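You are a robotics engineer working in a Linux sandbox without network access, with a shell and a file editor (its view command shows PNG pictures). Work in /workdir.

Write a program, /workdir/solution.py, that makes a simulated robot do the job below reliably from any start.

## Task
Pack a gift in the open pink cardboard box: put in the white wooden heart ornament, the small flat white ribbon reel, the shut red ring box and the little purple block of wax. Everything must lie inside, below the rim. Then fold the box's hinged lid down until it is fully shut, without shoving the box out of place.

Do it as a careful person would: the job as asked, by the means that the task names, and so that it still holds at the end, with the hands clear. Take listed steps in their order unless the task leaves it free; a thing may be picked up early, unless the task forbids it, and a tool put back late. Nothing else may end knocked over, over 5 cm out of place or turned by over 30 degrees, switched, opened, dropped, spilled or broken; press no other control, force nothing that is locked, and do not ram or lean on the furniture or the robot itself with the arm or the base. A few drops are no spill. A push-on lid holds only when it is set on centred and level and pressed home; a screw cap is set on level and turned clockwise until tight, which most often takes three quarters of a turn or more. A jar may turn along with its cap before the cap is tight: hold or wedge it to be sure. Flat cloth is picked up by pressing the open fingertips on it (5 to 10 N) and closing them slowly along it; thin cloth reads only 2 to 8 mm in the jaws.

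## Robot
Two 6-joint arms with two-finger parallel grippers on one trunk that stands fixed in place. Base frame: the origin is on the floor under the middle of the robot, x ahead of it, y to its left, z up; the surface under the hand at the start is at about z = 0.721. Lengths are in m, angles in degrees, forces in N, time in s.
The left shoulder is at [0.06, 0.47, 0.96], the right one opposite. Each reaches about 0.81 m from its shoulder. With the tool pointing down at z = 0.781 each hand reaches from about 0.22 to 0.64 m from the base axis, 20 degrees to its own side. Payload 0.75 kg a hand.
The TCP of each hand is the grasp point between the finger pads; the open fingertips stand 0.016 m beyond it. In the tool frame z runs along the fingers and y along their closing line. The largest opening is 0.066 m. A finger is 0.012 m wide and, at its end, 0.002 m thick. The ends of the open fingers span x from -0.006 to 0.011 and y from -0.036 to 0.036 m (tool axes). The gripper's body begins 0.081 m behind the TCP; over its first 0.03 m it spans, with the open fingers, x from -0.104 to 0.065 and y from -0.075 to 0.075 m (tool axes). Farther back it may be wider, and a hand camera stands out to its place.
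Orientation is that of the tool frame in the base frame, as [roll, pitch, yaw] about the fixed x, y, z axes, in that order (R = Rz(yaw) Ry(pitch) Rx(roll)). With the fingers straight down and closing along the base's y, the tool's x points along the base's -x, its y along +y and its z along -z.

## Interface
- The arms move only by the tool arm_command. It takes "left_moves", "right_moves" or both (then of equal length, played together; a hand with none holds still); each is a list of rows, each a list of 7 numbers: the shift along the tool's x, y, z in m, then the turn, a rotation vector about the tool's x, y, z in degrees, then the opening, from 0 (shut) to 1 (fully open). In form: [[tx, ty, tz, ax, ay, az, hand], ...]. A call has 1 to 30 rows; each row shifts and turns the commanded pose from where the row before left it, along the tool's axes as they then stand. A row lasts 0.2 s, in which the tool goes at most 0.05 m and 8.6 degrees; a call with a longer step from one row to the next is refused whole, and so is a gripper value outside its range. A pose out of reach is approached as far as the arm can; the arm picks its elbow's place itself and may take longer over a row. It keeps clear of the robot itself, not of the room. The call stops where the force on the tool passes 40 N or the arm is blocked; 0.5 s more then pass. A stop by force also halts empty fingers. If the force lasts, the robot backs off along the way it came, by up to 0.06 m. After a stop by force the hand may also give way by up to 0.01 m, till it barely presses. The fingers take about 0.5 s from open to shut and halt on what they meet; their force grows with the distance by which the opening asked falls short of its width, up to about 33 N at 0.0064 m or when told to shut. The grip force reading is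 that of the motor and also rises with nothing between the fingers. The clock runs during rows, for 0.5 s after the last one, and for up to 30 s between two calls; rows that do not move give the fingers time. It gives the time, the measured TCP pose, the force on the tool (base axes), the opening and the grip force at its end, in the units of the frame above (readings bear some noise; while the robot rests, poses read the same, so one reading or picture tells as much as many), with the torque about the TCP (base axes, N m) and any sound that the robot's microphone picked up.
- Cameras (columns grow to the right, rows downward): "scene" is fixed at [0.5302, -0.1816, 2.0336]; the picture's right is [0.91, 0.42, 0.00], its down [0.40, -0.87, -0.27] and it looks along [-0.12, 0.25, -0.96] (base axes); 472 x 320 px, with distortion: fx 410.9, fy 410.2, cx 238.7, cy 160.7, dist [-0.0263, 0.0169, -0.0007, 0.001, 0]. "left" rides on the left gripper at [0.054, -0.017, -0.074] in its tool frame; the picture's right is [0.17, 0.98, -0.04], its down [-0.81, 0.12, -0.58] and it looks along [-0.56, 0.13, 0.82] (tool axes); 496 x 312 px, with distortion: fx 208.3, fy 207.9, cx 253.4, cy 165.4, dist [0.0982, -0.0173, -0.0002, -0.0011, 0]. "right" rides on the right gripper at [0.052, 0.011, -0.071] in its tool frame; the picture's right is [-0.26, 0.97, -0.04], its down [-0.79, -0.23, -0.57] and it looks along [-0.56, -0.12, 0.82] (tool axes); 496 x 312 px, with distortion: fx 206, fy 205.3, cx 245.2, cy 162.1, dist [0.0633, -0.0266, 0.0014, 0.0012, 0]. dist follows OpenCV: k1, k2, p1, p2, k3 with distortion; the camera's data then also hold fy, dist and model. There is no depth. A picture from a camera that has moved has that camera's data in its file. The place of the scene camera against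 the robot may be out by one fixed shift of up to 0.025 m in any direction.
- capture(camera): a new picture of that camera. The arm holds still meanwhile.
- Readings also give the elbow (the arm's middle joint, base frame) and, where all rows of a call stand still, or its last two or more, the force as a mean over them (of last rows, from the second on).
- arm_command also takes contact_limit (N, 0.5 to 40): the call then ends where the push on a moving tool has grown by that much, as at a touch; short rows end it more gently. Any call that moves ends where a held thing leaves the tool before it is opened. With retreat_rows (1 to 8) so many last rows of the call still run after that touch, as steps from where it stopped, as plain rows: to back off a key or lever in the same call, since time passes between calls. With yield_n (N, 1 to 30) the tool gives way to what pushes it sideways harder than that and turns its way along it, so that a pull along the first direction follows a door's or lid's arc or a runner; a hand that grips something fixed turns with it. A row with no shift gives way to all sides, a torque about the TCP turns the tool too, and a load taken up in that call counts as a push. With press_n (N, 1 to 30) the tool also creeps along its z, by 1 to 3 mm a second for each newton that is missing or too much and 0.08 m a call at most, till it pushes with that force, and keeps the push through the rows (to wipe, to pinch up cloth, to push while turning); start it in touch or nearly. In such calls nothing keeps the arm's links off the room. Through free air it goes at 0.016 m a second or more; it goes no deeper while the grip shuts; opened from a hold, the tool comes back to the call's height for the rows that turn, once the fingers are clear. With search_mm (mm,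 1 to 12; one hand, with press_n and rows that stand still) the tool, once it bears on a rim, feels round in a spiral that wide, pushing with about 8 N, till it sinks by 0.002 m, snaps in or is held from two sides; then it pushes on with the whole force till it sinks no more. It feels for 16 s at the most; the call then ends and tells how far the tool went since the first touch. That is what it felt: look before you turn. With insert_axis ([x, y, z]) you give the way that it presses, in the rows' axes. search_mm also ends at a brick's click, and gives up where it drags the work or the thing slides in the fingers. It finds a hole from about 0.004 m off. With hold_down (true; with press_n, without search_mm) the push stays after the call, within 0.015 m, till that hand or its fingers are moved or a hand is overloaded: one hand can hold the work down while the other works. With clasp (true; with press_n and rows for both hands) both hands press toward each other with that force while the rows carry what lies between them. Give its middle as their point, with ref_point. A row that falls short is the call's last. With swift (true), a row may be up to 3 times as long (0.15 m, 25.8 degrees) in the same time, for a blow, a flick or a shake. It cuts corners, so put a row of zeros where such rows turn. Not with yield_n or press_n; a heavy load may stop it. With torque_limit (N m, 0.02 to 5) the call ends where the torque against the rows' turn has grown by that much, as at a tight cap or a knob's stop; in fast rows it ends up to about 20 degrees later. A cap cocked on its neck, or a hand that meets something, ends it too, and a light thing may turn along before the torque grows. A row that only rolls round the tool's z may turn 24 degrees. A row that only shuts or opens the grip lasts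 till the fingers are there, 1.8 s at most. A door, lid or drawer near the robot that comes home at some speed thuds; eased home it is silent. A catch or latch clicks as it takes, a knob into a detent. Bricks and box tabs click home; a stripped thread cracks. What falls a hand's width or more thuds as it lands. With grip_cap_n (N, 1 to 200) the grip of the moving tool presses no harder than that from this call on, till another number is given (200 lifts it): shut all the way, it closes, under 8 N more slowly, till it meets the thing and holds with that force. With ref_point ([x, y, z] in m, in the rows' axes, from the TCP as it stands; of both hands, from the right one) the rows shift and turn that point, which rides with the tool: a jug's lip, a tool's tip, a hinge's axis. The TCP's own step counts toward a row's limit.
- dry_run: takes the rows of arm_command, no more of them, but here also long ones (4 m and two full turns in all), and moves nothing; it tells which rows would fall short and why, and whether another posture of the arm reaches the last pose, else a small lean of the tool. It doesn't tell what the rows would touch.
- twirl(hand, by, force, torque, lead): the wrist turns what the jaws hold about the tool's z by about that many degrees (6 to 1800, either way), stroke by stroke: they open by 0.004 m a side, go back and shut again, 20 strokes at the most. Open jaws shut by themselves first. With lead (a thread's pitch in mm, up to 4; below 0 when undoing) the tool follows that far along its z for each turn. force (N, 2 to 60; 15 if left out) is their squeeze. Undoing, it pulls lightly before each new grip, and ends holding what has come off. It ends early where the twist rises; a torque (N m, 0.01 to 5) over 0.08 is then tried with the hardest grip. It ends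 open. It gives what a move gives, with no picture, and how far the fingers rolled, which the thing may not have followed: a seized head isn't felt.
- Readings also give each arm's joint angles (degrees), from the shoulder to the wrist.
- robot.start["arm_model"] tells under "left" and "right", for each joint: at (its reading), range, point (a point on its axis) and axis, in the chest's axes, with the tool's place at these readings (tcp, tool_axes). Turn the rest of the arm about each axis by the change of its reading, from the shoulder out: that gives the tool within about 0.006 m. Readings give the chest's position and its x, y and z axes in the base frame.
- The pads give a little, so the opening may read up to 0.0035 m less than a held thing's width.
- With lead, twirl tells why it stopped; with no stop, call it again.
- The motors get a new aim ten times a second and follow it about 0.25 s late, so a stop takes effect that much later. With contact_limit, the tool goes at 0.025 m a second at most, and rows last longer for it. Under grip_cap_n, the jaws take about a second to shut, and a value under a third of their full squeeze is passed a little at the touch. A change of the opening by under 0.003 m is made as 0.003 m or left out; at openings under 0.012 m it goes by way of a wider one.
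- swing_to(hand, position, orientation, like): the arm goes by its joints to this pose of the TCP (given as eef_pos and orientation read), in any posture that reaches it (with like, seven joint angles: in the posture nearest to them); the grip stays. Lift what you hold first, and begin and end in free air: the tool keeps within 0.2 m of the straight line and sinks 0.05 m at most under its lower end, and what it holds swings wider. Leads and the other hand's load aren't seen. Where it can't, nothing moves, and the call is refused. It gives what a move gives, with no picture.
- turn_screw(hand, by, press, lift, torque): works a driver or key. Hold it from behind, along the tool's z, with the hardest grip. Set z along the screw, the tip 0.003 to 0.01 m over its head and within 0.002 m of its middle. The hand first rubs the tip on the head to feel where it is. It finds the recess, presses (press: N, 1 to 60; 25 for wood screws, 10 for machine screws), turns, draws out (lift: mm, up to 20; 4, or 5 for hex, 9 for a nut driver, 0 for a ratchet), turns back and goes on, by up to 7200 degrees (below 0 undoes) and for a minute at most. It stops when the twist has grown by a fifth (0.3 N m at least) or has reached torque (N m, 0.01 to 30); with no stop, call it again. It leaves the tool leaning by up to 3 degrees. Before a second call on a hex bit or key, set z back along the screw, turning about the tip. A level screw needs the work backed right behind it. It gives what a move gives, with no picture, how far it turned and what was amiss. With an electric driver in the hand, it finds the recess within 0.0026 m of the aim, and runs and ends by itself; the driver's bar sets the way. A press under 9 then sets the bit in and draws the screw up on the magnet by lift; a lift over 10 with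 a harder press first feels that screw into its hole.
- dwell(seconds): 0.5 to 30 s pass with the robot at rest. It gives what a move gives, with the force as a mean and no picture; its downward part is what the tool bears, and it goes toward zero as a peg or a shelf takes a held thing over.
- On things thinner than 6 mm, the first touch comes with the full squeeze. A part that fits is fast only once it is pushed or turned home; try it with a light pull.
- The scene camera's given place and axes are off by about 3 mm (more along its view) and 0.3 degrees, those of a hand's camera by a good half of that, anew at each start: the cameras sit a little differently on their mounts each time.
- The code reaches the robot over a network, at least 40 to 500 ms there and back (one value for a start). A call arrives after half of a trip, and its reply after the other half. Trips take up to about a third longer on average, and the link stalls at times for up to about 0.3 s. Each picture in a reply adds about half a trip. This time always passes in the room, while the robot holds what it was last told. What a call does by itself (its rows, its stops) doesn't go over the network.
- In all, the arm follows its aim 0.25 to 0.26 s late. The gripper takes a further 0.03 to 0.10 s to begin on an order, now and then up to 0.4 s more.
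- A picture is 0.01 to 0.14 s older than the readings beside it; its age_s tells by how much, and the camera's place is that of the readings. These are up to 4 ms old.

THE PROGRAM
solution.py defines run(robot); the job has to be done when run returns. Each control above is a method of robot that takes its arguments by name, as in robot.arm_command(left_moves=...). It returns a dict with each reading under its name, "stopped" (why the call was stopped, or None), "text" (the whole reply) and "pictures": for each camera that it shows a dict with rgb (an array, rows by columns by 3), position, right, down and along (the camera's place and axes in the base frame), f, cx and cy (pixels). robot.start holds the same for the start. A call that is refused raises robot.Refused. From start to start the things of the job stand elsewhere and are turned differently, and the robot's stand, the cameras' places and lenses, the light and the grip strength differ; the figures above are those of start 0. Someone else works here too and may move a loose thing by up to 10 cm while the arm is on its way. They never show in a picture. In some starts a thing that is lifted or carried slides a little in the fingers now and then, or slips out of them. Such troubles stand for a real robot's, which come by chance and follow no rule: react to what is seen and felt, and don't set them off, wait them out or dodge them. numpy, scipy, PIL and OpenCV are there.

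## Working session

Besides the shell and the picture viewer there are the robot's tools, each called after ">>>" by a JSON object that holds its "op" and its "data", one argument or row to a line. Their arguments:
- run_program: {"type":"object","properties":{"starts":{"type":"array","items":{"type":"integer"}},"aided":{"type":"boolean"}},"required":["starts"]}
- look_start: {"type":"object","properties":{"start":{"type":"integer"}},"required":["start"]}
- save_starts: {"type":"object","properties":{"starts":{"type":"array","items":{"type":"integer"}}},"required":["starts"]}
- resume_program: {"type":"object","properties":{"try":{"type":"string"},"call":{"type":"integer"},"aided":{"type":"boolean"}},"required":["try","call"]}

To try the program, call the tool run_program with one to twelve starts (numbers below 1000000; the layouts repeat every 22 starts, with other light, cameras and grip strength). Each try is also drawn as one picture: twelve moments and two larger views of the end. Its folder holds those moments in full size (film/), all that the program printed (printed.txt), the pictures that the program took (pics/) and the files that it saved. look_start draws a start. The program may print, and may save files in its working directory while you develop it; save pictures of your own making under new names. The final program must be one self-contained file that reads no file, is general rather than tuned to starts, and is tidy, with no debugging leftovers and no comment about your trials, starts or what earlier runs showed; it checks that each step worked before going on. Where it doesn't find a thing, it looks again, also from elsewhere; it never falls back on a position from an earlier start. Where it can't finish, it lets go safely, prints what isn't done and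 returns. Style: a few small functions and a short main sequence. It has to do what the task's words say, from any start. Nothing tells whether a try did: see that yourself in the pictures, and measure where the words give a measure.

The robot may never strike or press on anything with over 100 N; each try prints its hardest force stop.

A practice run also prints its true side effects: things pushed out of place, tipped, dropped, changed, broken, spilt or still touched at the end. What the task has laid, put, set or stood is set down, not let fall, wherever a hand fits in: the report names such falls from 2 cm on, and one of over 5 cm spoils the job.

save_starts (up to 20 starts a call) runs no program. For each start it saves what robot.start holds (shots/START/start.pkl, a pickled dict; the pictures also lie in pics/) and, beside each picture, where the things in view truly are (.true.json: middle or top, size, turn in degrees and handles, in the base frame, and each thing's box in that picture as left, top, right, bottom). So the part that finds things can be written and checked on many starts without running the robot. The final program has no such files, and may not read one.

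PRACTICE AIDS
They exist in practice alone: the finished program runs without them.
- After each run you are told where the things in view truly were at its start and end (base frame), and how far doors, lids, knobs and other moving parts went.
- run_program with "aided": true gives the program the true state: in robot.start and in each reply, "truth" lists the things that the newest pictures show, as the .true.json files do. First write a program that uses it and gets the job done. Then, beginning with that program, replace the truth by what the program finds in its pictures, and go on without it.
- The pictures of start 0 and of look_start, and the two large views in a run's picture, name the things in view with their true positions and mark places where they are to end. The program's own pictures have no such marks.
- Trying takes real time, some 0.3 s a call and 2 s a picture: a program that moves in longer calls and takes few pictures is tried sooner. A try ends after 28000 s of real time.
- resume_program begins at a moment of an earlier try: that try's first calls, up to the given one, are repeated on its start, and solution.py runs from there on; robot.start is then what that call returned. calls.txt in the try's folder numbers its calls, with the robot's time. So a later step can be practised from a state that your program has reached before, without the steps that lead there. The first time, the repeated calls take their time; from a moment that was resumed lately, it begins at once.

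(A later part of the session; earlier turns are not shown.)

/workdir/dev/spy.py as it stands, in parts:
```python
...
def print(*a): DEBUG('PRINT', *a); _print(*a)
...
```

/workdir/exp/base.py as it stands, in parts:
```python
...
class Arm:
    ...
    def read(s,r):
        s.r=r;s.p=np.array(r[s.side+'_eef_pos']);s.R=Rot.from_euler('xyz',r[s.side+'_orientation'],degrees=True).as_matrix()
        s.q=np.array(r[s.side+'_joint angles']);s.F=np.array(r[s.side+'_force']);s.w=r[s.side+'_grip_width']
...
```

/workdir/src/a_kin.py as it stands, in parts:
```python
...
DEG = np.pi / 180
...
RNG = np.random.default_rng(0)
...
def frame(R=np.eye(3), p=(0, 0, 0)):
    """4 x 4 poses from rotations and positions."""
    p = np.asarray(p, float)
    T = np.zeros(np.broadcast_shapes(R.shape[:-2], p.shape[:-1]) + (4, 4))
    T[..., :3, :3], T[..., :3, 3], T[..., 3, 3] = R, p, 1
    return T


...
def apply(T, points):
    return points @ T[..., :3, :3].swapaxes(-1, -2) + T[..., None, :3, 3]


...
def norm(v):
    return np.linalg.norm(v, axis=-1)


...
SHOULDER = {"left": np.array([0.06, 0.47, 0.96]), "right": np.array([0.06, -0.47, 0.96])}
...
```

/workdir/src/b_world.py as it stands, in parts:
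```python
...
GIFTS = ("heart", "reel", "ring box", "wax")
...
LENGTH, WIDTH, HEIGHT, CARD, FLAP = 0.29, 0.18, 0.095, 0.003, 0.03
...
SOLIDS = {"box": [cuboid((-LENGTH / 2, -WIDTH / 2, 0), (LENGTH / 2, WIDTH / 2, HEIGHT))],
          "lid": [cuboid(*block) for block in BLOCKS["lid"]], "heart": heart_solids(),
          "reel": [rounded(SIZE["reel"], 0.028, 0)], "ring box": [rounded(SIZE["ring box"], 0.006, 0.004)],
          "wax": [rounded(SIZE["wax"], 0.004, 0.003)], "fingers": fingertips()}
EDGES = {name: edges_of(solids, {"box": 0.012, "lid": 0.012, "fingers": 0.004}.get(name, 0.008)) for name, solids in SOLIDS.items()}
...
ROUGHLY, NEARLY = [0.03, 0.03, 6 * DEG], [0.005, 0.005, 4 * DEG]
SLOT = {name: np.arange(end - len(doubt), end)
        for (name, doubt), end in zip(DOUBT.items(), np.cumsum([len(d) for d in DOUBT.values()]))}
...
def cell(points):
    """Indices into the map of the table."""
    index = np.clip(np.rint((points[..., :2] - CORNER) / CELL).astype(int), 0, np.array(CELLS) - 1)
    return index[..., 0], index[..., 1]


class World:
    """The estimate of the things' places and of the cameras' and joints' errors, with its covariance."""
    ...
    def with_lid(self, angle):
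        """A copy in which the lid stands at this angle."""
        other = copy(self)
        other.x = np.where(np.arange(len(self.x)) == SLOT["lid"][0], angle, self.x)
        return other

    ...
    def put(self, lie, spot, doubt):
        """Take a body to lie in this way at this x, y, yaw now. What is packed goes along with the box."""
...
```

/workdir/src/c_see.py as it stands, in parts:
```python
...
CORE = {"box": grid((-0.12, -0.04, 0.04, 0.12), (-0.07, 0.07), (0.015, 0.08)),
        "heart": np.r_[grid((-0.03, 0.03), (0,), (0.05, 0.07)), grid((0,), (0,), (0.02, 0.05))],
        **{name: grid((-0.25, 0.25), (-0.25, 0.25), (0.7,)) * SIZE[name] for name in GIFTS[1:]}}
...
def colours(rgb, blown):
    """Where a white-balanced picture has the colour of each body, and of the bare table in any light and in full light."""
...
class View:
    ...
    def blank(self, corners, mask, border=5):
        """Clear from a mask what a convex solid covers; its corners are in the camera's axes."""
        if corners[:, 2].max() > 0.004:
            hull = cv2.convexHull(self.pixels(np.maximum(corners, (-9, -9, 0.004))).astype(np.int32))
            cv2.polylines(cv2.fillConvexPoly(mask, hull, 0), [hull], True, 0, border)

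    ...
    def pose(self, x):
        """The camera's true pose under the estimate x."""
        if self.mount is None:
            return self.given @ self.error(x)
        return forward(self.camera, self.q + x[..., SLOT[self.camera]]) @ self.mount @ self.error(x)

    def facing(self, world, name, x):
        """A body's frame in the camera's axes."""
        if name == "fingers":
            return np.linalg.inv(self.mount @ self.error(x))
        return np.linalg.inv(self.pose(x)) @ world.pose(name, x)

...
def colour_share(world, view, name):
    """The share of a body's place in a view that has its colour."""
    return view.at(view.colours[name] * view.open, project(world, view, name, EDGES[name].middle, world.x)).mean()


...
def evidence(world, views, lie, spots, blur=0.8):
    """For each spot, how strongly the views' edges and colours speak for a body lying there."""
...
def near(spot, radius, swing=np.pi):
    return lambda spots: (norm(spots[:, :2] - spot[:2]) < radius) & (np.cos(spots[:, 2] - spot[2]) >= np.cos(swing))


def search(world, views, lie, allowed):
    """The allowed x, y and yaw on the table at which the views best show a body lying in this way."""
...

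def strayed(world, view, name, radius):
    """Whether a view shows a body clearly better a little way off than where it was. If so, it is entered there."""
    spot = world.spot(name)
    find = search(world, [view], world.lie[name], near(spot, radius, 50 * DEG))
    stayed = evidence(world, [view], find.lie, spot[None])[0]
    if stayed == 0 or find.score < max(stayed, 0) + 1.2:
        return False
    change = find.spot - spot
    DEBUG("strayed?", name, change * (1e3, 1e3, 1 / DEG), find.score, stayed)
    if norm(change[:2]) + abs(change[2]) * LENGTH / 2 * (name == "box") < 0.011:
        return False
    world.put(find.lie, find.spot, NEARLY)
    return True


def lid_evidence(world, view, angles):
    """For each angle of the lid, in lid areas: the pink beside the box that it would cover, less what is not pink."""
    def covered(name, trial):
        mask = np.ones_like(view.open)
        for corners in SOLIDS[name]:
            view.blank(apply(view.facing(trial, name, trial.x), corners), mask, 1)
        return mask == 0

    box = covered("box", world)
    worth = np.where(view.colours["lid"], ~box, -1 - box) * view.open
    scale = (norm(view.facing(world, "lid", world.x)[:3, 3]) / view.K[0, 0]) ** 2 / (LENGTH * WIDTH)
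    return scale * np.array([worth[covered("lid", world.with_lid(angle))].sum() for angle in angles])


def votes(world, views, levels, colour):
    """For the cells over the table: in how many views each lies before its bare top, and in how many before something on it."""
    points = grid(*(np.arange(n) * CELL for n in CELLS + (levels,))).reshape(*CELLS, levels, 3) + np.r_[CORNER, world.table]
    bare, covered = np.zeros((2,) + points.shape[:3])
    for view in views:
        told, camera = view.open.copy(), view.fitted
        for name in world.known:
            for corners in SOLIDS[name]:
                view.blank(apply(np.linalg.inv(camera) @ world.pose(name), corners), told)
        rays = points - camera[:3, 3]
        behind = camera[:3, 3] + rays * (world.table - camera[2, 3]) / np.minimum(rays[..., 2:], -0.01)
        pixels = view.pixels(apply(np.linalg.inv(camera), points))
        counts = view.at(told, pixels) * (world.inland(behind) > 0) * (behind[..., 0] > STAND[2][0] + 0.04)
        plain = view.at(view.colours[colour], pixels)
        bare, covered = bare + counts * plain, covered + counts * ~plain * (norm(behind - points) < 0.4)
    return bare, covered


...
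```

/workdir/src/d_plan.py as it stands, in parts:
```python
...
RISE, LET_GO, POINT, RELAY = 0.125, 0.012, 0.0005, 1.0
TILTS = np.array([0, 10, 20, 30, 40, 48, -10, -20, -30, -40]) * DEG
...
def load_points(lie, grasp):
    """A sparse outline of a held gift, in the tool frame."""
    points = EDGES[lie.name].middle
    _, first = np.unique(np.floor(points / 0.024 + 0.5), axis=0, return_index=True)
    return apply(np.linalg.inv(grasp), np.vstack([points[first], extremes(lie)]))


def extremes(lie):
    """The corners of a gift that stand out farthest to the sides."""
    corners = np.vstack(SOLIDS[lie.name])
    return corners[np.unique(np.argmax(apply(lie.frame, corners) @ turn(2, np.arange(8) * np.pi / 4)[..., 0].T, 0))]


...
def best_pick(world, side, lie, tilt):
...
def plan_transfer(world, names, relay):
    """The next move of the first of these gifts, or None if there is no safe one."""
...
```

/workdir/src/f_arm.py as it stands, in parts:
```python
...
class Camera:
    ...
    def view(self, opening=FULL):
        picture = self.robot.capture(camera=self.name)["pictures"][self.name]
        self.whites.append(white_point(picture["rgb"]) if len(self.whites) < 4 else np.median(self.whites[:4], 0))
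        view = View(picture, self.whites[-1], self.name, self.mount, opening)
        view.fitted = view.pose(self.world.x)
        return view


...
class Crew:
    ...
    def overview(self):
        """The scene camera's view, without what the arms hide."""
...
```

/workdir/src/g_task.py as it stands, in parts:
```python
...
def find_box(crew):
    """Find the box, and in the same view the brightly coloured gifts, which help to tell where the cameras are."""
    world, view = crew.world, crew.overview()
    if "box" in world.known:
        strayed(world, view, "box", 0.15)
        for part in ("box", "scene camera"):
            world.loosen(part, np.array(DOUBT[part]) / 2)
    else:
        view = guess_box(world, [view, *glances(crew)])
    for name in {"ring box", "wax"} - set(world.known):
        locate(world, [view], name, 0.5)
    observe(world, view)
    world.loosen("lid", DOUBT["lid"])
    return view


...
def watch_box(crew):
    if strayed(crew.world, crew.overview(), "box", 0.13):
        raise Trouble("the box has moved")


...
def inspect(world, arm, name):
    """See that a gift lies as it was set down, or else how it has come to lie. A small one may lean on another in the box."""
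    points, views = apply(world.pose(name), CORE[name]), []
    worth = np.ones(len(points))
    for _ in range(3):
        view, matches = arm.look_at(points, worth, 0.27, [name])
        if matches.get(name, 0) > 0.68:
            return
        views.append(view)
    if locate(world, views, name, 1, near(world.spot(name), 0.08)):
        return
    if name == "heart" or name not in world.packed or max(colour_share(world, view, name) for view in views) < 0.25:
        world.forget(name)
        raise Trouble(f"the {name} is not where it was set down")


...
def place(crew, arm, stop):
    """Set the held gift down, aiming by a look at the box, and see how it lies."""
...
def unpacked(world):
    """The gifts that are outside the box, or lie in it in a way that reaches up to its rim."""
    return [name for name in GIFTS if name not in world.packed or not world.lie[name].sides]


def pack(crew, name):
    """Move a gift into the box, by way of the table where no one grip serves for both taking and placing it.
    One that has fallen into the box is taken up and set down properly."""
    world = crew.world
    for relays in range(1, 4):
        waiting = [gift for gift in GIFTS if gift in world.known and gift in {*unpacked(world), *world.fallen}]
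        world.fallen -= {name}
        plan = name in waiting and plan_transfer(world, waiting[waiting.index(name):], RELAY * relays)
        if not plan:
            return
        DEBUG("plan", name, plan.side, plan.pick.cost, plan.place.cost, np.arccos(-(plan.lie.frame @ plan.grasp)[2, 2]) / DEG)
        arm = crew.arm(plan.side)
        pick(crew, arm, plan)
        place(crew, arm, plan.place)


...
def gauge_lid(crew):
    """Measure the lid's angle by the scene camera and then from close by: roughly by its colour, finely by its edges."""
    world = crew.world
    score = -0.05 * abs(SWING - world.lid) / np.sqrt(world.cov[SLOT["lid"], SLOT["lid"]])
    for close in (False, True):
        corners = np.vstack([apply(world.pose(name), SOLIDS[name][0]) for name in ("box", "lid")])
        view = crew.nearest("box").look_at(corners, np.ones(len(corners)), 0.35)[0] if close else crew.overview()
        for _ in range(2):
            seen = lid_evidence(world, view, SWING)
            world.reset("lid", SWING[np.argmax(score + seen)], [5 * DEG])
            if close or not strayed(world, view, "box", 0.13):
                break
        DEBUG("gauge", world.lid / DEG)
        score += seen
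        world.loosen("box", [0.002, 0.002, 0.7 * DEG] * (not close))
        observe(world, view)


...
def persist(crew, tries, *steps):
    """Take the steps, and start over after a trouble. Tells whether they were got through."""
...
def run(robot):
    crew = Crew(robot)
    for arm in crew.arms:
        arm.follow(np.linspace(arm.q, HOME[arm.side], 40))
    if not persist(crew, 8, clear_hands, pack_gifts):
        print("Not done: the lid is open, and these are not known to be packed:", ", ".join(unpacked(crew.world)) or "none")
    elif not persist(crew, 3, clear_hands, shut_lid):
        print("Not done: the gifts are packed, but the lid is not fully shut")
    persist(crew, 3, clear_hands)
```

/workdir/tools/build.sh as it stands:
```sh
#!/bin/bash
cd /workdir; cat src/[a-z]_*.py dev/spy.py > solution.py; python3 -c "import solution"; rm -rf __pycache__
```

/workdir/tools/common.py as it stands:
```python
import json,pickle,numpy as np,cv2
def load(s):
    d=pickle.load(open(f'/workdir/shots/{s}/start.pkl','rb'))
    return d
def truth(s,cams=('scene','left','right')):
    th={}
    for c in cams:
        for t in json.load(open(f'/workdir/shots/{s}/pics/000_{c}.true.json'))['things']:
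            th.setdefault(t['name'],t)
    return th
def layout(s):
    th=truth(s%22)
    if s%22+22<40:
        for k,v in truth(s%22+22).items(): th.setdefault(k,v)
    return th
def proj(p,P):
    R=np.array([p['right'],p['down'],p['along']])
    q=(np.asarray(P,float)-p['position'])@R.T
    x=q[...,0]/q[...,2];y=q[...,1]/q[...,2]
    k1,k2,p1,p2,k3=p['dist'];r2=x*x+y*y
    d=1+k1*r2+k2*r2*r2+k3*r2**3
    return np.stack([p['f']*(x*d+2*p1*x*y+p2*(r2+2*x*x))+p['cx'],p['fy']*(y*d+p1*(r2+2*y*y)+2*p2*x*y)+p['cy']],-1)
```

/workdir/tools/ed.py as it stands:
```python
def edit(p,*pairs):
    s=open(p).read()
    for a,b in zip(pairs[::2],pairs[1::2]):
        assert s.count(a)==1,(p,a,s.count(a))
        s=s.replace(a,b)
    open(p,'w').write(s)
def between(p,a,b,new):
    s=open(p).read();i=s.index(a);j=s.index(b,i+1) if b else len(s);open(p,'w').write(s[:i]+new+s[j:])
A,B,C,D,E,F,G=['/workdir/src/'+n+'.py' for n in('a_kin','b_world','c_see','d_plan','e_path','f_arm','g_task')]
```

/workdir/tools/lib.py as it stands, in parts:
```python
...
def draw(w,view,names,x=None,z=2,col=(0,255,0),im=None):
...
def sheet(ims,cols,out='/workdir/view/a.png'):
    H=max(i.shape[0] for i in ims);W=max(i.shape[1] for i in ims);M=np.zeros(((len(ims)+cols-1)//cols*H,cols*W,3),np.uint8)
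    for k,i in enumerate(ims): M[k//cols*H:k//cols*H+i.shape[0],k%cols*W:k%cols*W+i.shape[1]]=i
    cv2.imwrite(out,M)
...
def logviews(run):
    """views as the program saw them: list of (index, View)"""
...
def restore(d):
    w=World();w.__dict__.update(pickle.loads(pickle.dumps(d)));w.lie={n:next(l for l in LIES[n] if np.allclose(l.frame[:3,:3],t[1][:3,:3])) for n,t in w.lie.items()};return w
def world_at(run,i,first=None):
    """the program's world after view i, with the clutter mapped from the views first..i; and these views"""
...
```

```bash
cd /workdir && cat > /tmp/t48.py <<'E'
import pickle,numpy as np
np.set_printoptions(precision=2,suppress=True,linewidth=200)
D={**pickle.load(open('/tmp/lid0.pkl','rb')),**pickle.load(open('/tmp/lid1.pkl','rb'))};S=np.arange(0,110,1.5)
W=(1,-.3,-.3,-1,-2)
for run,(out,g,sur) in D.items():
    for a,b in zip(g[::2],g[1::2]):
        e1=out[a][2]@W;e=e1+out[b][2]@W;t=out[b][1];m=e[abs(S-t)<6].max()-e[abs(S-t)>12].max()
        if m<.08: print(run,a,b,out[a][0],out[b][0],t,S[e1.argmax()],S[e.argmax()],round(m,2),e1[[0,2,10,20,40,60,68]],e[[0,2,10,20,40,60,68]])
E
python3 /tmp/t48.py
```

```text
016_start11 248 262 scene scene 3.3 103.5 103.5 -0.38 [-0.3  -0.32 -0.39 -0.45 -0.36 -0.11  0.33] [-0.28 -0.28 -0.43 -0.56 -0.57 -0.23  0.1 ]
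016_start2 189 203 scene scene 3.4 106.5 105.0 -0.17 [-0.24 -0.28 -0.38 -0.47 -0.46 -0.21  0.03] [-0.22 -0.23 -0.44 -0.65 -0.76 -0.41 -0.18]
017_start0 148 161 scene scene 3.3 100.5 100.5 -0.26 [-0.27 -0.29 -0.34 -0.38 -0.32 -0.11  0.01] [-0.29 -0.33 -0.45 -0.54 -0.45 -0.21 -0.05]
017_start16 158 171 scene scene 3.3 105.0 105.0 -0.14 [-0.17 -0.18 -0.2  -0.23 -0.18  0.06  0.47] [-0.15 -0.14 -0.19 -0.26 -0.29 -0.09 -0.02]
019_start13 197 199 scene right -0.0 0.0 0.0 0.05 [-0.02 -0.05 -0.15 -0.21 -0.18 -0.09 -0.18] [-0.02 -0.07 -0.17 -0.23 -0.21 -0.11 -0.21]
019_start4 154 156 scene left 3.3 1.5 3.0 0.05 [-0.01 -0.01 -0.02 -0.04 -0.09 -0.28 -0.6 ] [-0.01  0.01 -0.04 -0.12 -0.6  -0.63 -0.94]
021_start19 295 297 scene right 3.3 0.0 9.0 0.04 [-0.01 -0.02 -0.04 -0.09 -0.09 -0.46 -0.68] [-0.06 -0.04 -0.05 -0.12 -0.46 -0.81 -1.02]
021_start19 334 336 scene right 3.3 1.5 1.5 0.04 [-0.01 -0.02 -0.05 -0.1  -0.1  -0.47 -0.7 ] [-0.01 -0.02 -0.04 -0.09 -0.59 -1.52 -1.68]
021_start36 222 224 scene left 3.3 3.0 4.5 0.07 [ 0.01  0.02 -0.01 -0.05 -0.13 -0.15 -0.42] [ 0.06  0.1   0.05 -0.08 -0.32 -0.4  -0.69]
016_start1 241 254 scene scene 3.3 105.0 105.0 -0.1 [-0.11 -0.13 -0.22 -0.31 -0.32 -0.15  0.02] [-0.08 -0.08 -0.24 -0.41 -0.45 -0.22 -0.03]
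016_start8 200 213 scene scene 3.3 100.5 100.5 -0.15 [-0.17 -0.19 -0.27 -0.33 -0.29 -0.1   0.05] [-0.15 -0.16 -0.32 -0.44 -0.37 -0.18  0.  ]
017_start15 185 199 scene scene 3.3 102.0 102.0 -0.21 [-0.22 -0.23 -0.32 -0.38 -0.37 -0.18  0.08] [-0.2  -0.19 -0.34 -0.47 -0.44 -0.25  0.03]
017_start9 183 196 scene scene 2.8 102.0 99.0 -0.16 [-0.13 -0.15 -0.22 -0.23 -0.05  0.71  1.  ] [-0.1  -0.11 -0.26 -0.34 -0.18 -0.07  0.05]
```

```bash
cd /workdir && cat > /tmp/t48.py <<'E'
import pickle,numpy as np
np.set_printoptions(precision=2,suppress=True,linewidth=200)
D={**pickle.load(open('/tmp/lid0.pkl','rb')),**pickle.load(open('/tmp/lid1.pkl','rb'))};S=np.arange(0,110,1.5)
for run,(out,g,sur) in D.items():
    R=[]
    for s in sur:
        row=[]
        for W in((1,-1,-2,-1,-2),(1,-.2,-.2,-1,-2)):
            e=sum(out[i][2]@W for i in s);row.append(e[S>80].max()-e[S<80].max())
        R.append(row)
    if R and np.min(R)<1: print(run,np.array(R).T.tolist().__repr__()[:0],np.array(R).T.ravel())
    if run>'018':
      for a,b in zip(g[::2],g[1::2]):
        row=[]
        for W in((1,-1,-2,-1,-2),(1,-.2,-.2,-1,-2)):
            e1=out[a][2]@W;e=e1+out[b][2]@W;t=out[b][1];row+=[S[e1.argmax()]-t,S[e.argmax()]-t,e[abs(S-t)<6].max()-e[abs(S-t)>12].max()]
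        if min(row[2],row[5])<.1 or np.abs(row).max()>4: print('   gauge',run,a,t,np.array(row))
E
python3 /tmp/t48.py
```

```text
017_start6  [1.62 1.37 1.11 1.13 1.19 1.68 1.85 0.87 1.75 1.64 1.69 1.49 1.1  0.84 0.85 1.06 1.57 1.72 0.74 1.63 1.51 1.55]
018_start14  [0.85 0.9  0.91 1.64 1.67 1.01 0.7  0.59 0.83 1.48 1.69 1.02 1.06 1.95 2.21 1.13 0.88 0.71 0.98 1.72]
   gauge 019_start13 197 -0.0 [0.   0.   0.07 0.   0.   0.04]
   gauge 019_start4 154 3.3 [-1.8  -0.3   0.09 -1.8  -0.3   0.04]
   gauge 021_start19 256 3.3 [ 4.2  -0.3   0.24  4.2  -0.3   0.23]
   gauge 021_start19 295 3.3 [-3.3   5.7   0.04 -3.3   5.7   0.04]
   gauge 021_start19 334 3.3 [-1.8  -1.8   0.04 -1.8  -1.8   0.04]
   gauge 021_start19 397 3.3 [-0.3  2.7  0.1 -0.3  2.7  0.1]
   gauge 021_start36 222 3.3 [-0.3   1.2   0.07 -0.3   1.2   0.07]
016_start1  [0.61 0.61]
016_start15  [0.52 0.52]
017_start15  [1.53 0.67 1.48 0.66]
017_start9  [0.82 1.64 0.82 1.64]
   gauge 018_start12 151 3.3 [7.2  1.2  0.21 7.2  1.2  0.21]
   gauge 018_start12 166 -0.0 [6.   0.   0.14 6.   0.   0.08]
021_start14  [3.79 1.95 0.79 1.88 1.24 1.33 1.83 1.81 1.45 1.61 3.83 2.02 1.13 1.92 1.47 1.55 1.95 1.97 1.55 1.8 ]
   gauge 021_start21 229 3.3 [-1.8  1.2  0.1 -1.8  1.2  0.1]
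   gauge 021_start21 242 -0.0 [ 0.    0.    0.13 97.5   0.    0.12]
   gauge 021_start34 174 3.3 [4.2  1.2  0.23 4.2  1.2  0.16]
```

```bash
cd /workdir && export OMP_NUM_THREADS=1 && python3 - <<'E'
exec(open('tools/ed.py').read())
between(C,"def strayed(","def votes(",'''def strayed(world, view, name, radius):
    """A find of a body a little way off, if the view shows it clearly better there than where it was."""
    spot = world.spot(name)
    find = search(world, [view], world.lie[name], near(spot, radius, 50 * DEG))
    stayed = evidence(world, [view], find.lie, spot[None])[0]
    if stayed == 0 or find.score < max(stayed, 0) + 1.2:
        return None
    change = find.spot - spot
    DEBUG("strayed?", name, change * (1e3, 1e3, 1 / DEG), find.score, stayed)
    return find if norm(change[:2]) + abs(change[2]) * LENGTH / 2 * (name == "box") > 0.011 else None


def covered(world, view, *names):
    """The pixels of a view that these bodies take up."""
    mask = np.ones_like(view.open)
    for name in names:
        for corners in SOLIDS[name]:
            view.blank(apply(view.facing(world, name, world.x), corners), mask, 1)
    return mask == 0


def box_moved(world, view):
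    """Whether both the edges and the pink in a view show the box in a new place. If so, it is entered there."""
    find, trial = strayed(world, view, "box", 0.14), world.with_lid(world.lid)
    if not find:
        return False
    trial.put(find.lie, find.spot, NEARLY)
    now = covered(trial, view, "box", "lid")
    changed = (now != covered(world, view, "box", "lid")) & (view.open > 0)
    DEBUG("pink agrees", (view.colours["box"] == now)[changed].mean(), changed.sum())
    moved = (view.colours["box"] == now)[changed].sum() > 0.65 * changed.sum()
    if moved:
        world.put(find.lie, find.spot, NEARLY)
    return moved


def lid_evidence(world, view, angles):
    """For each angle of the lid, in lid areas: the pink beside the box that it would cover, less what is not pink."""
    box = covered(world, view, "box")
    worth = np.where(view.colours["lid"], ~box, -1 - box) * view.open
    scale = (norm(view.facing(world, "lid", world.x)[:3, 3]) / view.K[0, 0]) ** 2 / (LENGTH * WIDTH)
    return scale * np.array([worth[covered(world.with_lid(angle), view, "lid")].sum() for angle in angles])


''')
s=open(C).read()
i=s.index("def votes(");s=s[:i]+s[i:].replace("covered","hidden");open(C,'w').write(s)
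edit(B,'''        other.x = np.where(np.arange(len(self.x)) == SLOT["lid"][0], angle, self.x)
''','''        other.x, other.cov = self.x.copy(), self.cov.copy()
        other.x[SLOT["lid"]] = angle
''')
edit(G,'strayed(world, view, "box", 0.15)','box_moved(world, view)','strayed(crew.world, crew.overview(), "box", 0.13)','box_moved(crew.world, crew.overview())','strayed(world, view, "box", 0.13)','box_moved(world, view)')
E
cat > /tmp/t43.py <<'E'
exec(open('/workdir/tools/lib.py').read())
import re
runs=[r.split('/')[-1] for r in sorted(glob.glob('/workdir/runs/01[6-9]_*')+glob.glob('/workdir/runs/02[1-9]_*')) if '019_start14' not in r][int(sys.argv[1])::2]
N=[]
def DEBUG(*a): N.append(a)
for run in runs:
    seen={s[0]:s for s in pickle.load(open(f'/workdir/runs/{run}/seen.pkl','rb'))}
    notes=open(f'/workdir/runs/{run}/notes.txt').read();alarms=[int(x) for x in re.findall(r'\[(\d+)\] PRINT Trouble: the box has moved',notes)]
    V=[v for v in logviews(run) if v.camera=='scene' and v.i not in seen and v.i>min(seen)];pick=set(alarms)|{v.i for v in V[2::6]};still=[];mv=[]
    for v in V:
        if v.i not in pick: continue
        for d in (0,.025,.07)[:1 if v.i in alarms else 3]:
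            w=restore(seen[max(k for k in seen if k<v.i)][2]);v.fitted=v.pose(w.x);N.clear()
            true=w.spot('box').copy();a=RNG.uniform(0,7);w.x[SLOT['box'][:3]]+=np.array([np.cos(a),np.sin(a),RNG.normal()])*d
            m=box_moved(w,v);ag=[round(float(n[1]),2) for n in N if n[0]=='pink agrees']
            if d==0 and (ag or v.i in alarms): still.append((v.i,v.i in alarms,[n[2].round().tolist() for n in N if n[0]=='strayed?'],ag))
            if d: mv.append((ag+[0])[0])
        v.slopes={}
    print(run,'still',still,'moved min',sorted(mv)[:3],flush=True)
E
(timeout 570 python3 /tmp/t43.py 0 > /tmp/o0 2>&1 & timeout 570 python3 /tmp/t43.py 1 > /tmp/o1 2>&1; wait); cat /tmp/o0 /tmp/o1 | cut -c1-330
```

```text
016_start0 still [] moved min [0.85, 0.86, 0.86]
016_start11 still [(109, True, [[2.0, -6.0, 1.0]], [])] moved min [0.79, 0.87, 0.93]
016_start2 still [] moved min [0.8, 0.83, 0.84]
017_start0 still [] moved min [0.88, 0.91, 0.93]
017_start16 still [] moved min [0.94, 0.96, 0.97]
017_start6 still [] moved min [0.88, 0.91, 0.93]
018_start10 still [] moved min [0.89, 0.93, 0.96]
018_start14 still [(32, True, [], []), (89, True, [], []), (129, True, [], []), (151, True, [], []), (174, True, [], []), (195, True, [], []), (218, True, [], []), (241, True, [], [])] moved min []
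018_start5 still [] moved min [0.84, 0.93, 0.93]
019_start13 still [] moved min [0.85, 0.86, 0.89]
019_start18 still [(117, True, [[-0.0, -60.0, 1.0]], [0.04]), (120, True, [[-2.0, 1.0, 0.0]], [])] moved min [0.9, 0.91, 0.92]
019_start4 still [] moved min [0.87, 0.94, 0.95]
021_start19 still [(62, True, [[2.0, -19.0, -0.0]], [0.17]), (108, True, [[3.0, 1.0, 1.0]], [])] moved min [0, 0, 0.72]
021_start28 still [] moved min [0.85, 0.94, 0.95]
021_start36 still [(103, True, [[-5.0, 9.0, -0.0]], [])] moved min [0.88, 0.89, 0.92]
016_start1 still [] moved min [0.91, 0.92, 0.92]
016_start15 still [] moved min [0.88, 0.91, 0.92]
016_start8 still [] moved min [0.84, 0.93, 0.95]
017_start15 still [] moved min [0.91, 0.91, 0.92]
017_start20 still [] moved min [0.94, 0.95, 0.97]
017_start9 still [] moved min [0.65, 0.73, 0.86]
018_start12 still [] moved min [0.87, 0.89, 0.94]
018_start4 still [] moved min [0.84, 0.87, 0.91]
018_start7 still [(194, True, [], []), (195, True, [], []), (198, True, [], [])] moved min [0.84, 0.88, 0.89]
019_start17 still [] moved min [0.88, 0.88, 0.91]
019_start3 still [] moved min [0.93, 0.96, 0.99]
021_start14 still [] moved min [0.71, 0.8, 0.86]
021_start21 still [(99, True, [[-19.0, 60.0, -0.0]], [0.08]), (102, True, [[-2.0, 1.0, 0.0]], [])] moved min [0.91, 0.91, 0.95]
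021_start34 still [] moved min [0.85, 0.92, 0.96]
```

```bash
cd /workdir && export OMP_NUM_THREADS=1 && sed -i 's/> 0.65 \* changed.sum()/> 0.55 * changed.sum()/' src/c_see.py && sed -n '/^\[86\]/,/^\[110\]/p' runs/021_start14/notes.txt | grep -v -E "route|lower|strayed" | cut -c1-130 | tail -22
```

```text
[86] locate ring box [0.29 0.05 1.23] [3.3, 2.8]
[86] locate wax [0.27 0.14 1.01] [1.9, 1.1]
[86] see s box:0.67 lid:0.80 ring:0.90 wax:0.79 lid -2.4
[88] see l box:0.57 lid:0.60 ring:0.85 wax:0.82 fing:0.81 lid -0.7
[90] see l box:0.71 lid:0.71 ring:0.83 fing:0.75 lid -0.8
[92] see l box:0.56 lid:0.61 ring:0.89 wax:0.82 fing:0.85 lid -0.9
[94] see l box:0.64 lid:0.63 ring:0.87 wax:0.78 fing:0.81 lid -1.0
[97] see r box:0.70 lid:0.63 ring:0.88 wax:0.76 fing:0.48 lid -1.0
[99] see r box:0.51 lid:0.21 fing:0.81 lid -1.0
[101] see r box:0.73 fing:0.79 lid -1.0
[103] see r box:0.65 lid:0.79 ring:0.87 wax:0.78 fing:0.64 lid -1.0
[103] see r box:0.65 lid:0.79 ring:0.87 wax:0.78 fing:0.61 lid -1.1
[103] lid is at 105
[103] locate wax [0.27 0.14 0.96] [9.6, 2.6]
[103] locate ring box [0.29 0.05 1.19] [24.4, 12.2]
[103] locate reel [ 0.33 -0.06 -0.08] [18.2, 1.8]
[103] locate heart [ 0.41 -0.58  1.85] [2.0, 5.4, 1.8, 2.0]
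[103] plan reel left 0.131 0.035 20
[107] see l box:0.71 lid:0.79 reel:0.84 hear:0.69 fing:0.74 lid 106.1
[110] see l box:0.59 reel:0.79 hear:0.66 fing:0.82 lid 106.1
```

```bash
cd /workdir && export OMP_NUM_THREADS=1 && cat > /tmp/t49.py <<'E'
exec(open('/workdir/tools/lib.py').read())
run='021_start14'
seen=pickle.load(open(f'/workdir/runs/{run}/seen.pkl','rb'))
ims=[]
for i,f in((107,(86,103)),(213,(192,210))):
    w,vs=world_at(run,i,f)
    lie=w.lie['heart'];print(w.spot('heart'),w.packed,[ (s[0],int(t/DEG),round(float(best_pick(w,s,lie,t)[0].cost),2)) for s in SHOULDER for t in TILTS if best_pick(w,s,lie,t)[0].cost<50])
    h=(w.room==0).sum(2);im=cv2.applyColorMap(np.uint8(np.clip(h*9,0,255)),cv2.COLORMAP_JET);im=cv2.resize(im,None,fx=4,fy=4,interpolation=0)
    for n in w.known[2:]:
        c=cell(w.spot(n)) if n!='lid' else None
        if c: cv2.circle(im,(int(c[1])*4+2,int(c[0])*4+2),8,(255,255,255),2)
    ims.append(im[::-1,::-1].copy())
sheet(ims,2)
E
python3 /tmp/t49.py
```

```text
[ 0.57 -0.13  4.52] [] [('r', 20, 0.65), ('r', 29, 0.3), ('r', 40, 1.55), ('r', -20, 2.02), ('r', -29, 4.15)]
[ 0.57 -0.13  4.54] ['reel', 'ring box', 'wax'] [('r', 29, 0.21), ('r', 40, 0.87), ('r', -20, 3.35)]
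```

View /workdir/view/a.png

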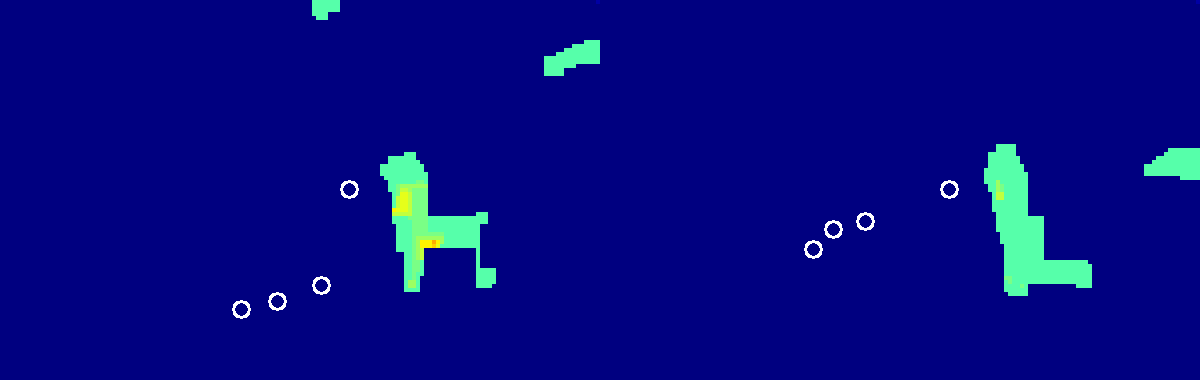

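```bash
cd /workdir && export OMP_NUM_THREADS=1 && python3 - <<'E'
exec(open('tools/ed.py').read())
edit(D,'''    """A sparse outline of a held gift, in the tool frame."""
    points = EDGES[lie.name].middle
    _, first = np.unique(np.floor(points / 0.024 + 0.5), axis=0, return_index=True)
    return apply(np.linalg.inv(grasp), np.vstack([points[first], extremes(lie)]))
''','''    """A few points of a held gift's outline and underside, in the tool frame."""
    points = EDGES[lie.name].middle
    _, first = np.unique(np.floor(points / 0.024 + 0.5), axis=0, return_index=True)
    under = apply(np.linalg.inv(lie.frame), apply(lie.frame, CORE[lie.name]) * (1, 1, 0))
    return apply(np.linalg.inv(grasp), np.vstack([points[first], extremes(lie), under]))
''')
edit(G,'''        waiting = [gift for gift in GIFTS if gift in world.known and gift in {*unpacked(world), *world.fallen}]
        world.fallen -= {name}
        plan = name in waiting and plan_transfer(world, waiting[waiting.index(name):], RELAY * relays)
''','''        waiting = [gift for gift in GIFTS if gift in world.known and gift in {*unpacked(world), *world.fallen}]
        world.fallen -= {name}
        plan = name in waiting and plan_transfer(world, sorted(waiting, key=name.__ne__), RELAY * relays)
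''','''    """See that a gift lies as it was set down, or else how it has come to lie. A small one may lean on another in the box."""''',
'''    """See that a gift lies as it was set down, or else how it has come to lie.
    In the box a small one may lean on another, or be hidden by it."""''',
'''    if name == "heart" or name not in world.packed or max(colour_share(world, view, name) for view in views) < 0.25:
''','''    missing = worth.mean() < 0.5 and max(colour_share(world, view, name) for view in views) < 0.25
    if missing or name == "heart" or name not in world.packed:
''','persist(crew, 8, clear_hands, pack_gifts)','persist(crew, 10, clear_hands, pack_gifts)')
edit(G,'sorted(waiting, key=name.__ne__)','sorted(waiting, key=lambda gift: gift != name)')
E
(python3 tools/fake.py 14 x lie=heart:1 2>&1 | tail -5 | cut -c1-250 & python3 tools/fake.py 19 x move=box:40:0.03:0.06:10 2>&1 | tail -5| cut -c1-250; wait); bash tools/build.sh
```

```text
Trouble: not packed: reel, wax
Trouble: not packed: reel, wax
Trouble: not packed: reel, wax
Not done: the lid is open, and these are not known to be packed: reel, wax
['19', 'x', 'move=box:40:0.03:0.06:10'] in ['heart:1.0', 'ring box:1.0'] lid 101 t 848 cpu 228 plans ['ring box right 0.583 0.936 30']
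Trouble: not packed: heart
Trouble: not packed: heart
['14', 'x', 'lie=heart:1'] in ['heart:0.0', 'reel:1.0', 'ring box:1.0', 'wax:1.0'] lid -0 t 560 cpu 258 plans []
```

```bash
cd /workdir && export OMP_NUM_THREADS=1 && python3 tools/brief.py fakex_start19 fakex_start14 | cut -c1-200; grep -E "locate (reel|wax)" runs/fakex_start19/notes.txt | head -8; python3 - <<'E'
exec(open('/workdir/tools/lib.py').read())
V=[v for v in logviews('fakex_start19') if v.camera=='scene']
sheet([draw(World(),v,[],z=1.4) for v in (V[0],V[-1])],2)
E
```

```text
fakex_start19 hear/r40(0.2,0.3) reel/r40(0.2,0.3) 
    [67] !!Trouble: the box has moved ring/r30(0.6,0.9) 
    [132] !!Trouble: not packed: reel, wax 
    [158] !!Trouble: not packed: reel, wax 
    [182] !!Trouble: not packed: reel, wax 
    [207] !!Trouble: not packed: reel, wax 
    [232] !!Trouble: not packed: reel, wax 
    [257] !!Trouble: not packed: reel, wax 
    [283] !!Trouble: not packed: reel, wax 
    [308] !!Trouble: not packed: reel, wax 
    [332] !!Trouble: not packed: reel, wax 
    [332] !!Not done: the lid is open, and these are not known to be packed: reel, wax calls 333
fakex_start14 reel/l20(0.1,0.1) ring/l10(0.2,0.1) wax/l0(0.3,0.1) 
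    [104] !!Trouble: not packed: heart 
    [148] !!Trouble: not packed: heart hear/r10(0.1,0.3) hear/l10(0.1,0.1) g105 >105.0 g105 >105.2 Sr[116.21__7._] g7.5 >5.6 g7.5 >6.7 Sl[17.71_0._] <244 ['click']>. g0 >-1.6 g0 >-0.6 calls 252
[13] locate wax [ 0.36 -0.1  -0.02] [2.0, 1.1]
[31] locate wax [ 0.37 -0.1   0.  ] [17.7, 7.0]
[31] locate reel [ 0.33 -0.04 -0.02] [23.8, 2.7]
[82] locate wax [ 0.36 -0.1   1.52] [1.9, 1.1]
[100] locate wax [ 0.37 -0.1   1.58] [10.7, 5.9]
[100] locate reel [ 0.44 -0.02  0.07] [13.9, 1.7]
[134] locate wax [ 0.36 -0.1  -0.03] [2.0, 1.1]
[151] locate wax [ 0.37 -0.1   1.52] [15.2, 3.8]
```

View /workdir/view/a.png

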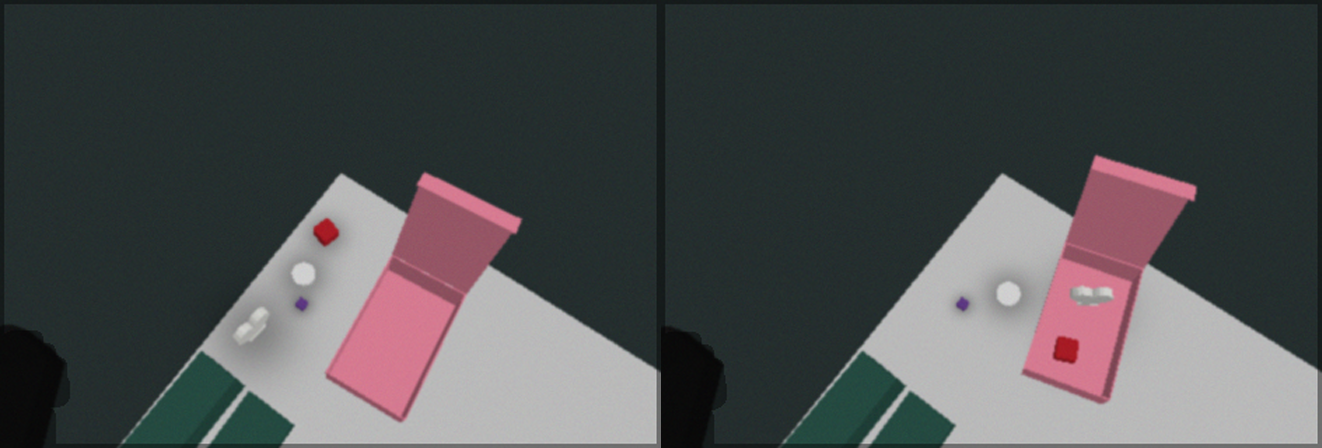

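```bash
cd /workdir && python3 - <<'E'
import re,glob,numpy as np
n=0
for d in sorted(glob.glob('runs/0[012]*')):
    try: t=open(d+'/notes.txt').read()
    except: continue
    B=[(int(i),*map(int,m)) for i,*m in re.findall(r'\[(\d+)\] TRUE.*?\bbox (-?\d+) (-?\d+) -?\d+ (-?\d+)',t)]
    if not B: continue
    n+=1;B=np.array(B);J=[(B[k+1,0],B[k,1:].tolist(),(B[k+1,1:]-B[k,1:]).tolist()) for k in range(len(B)-1) if np.hypot(*(B[k+1,1:3]-B[k,1:3]))>15]
    if J: print(d,J)
print(n)
E
```

```text
runs/019_start14 [(np.int64(55), [442, 148, -164], [-40, -85, -1])]
39
```

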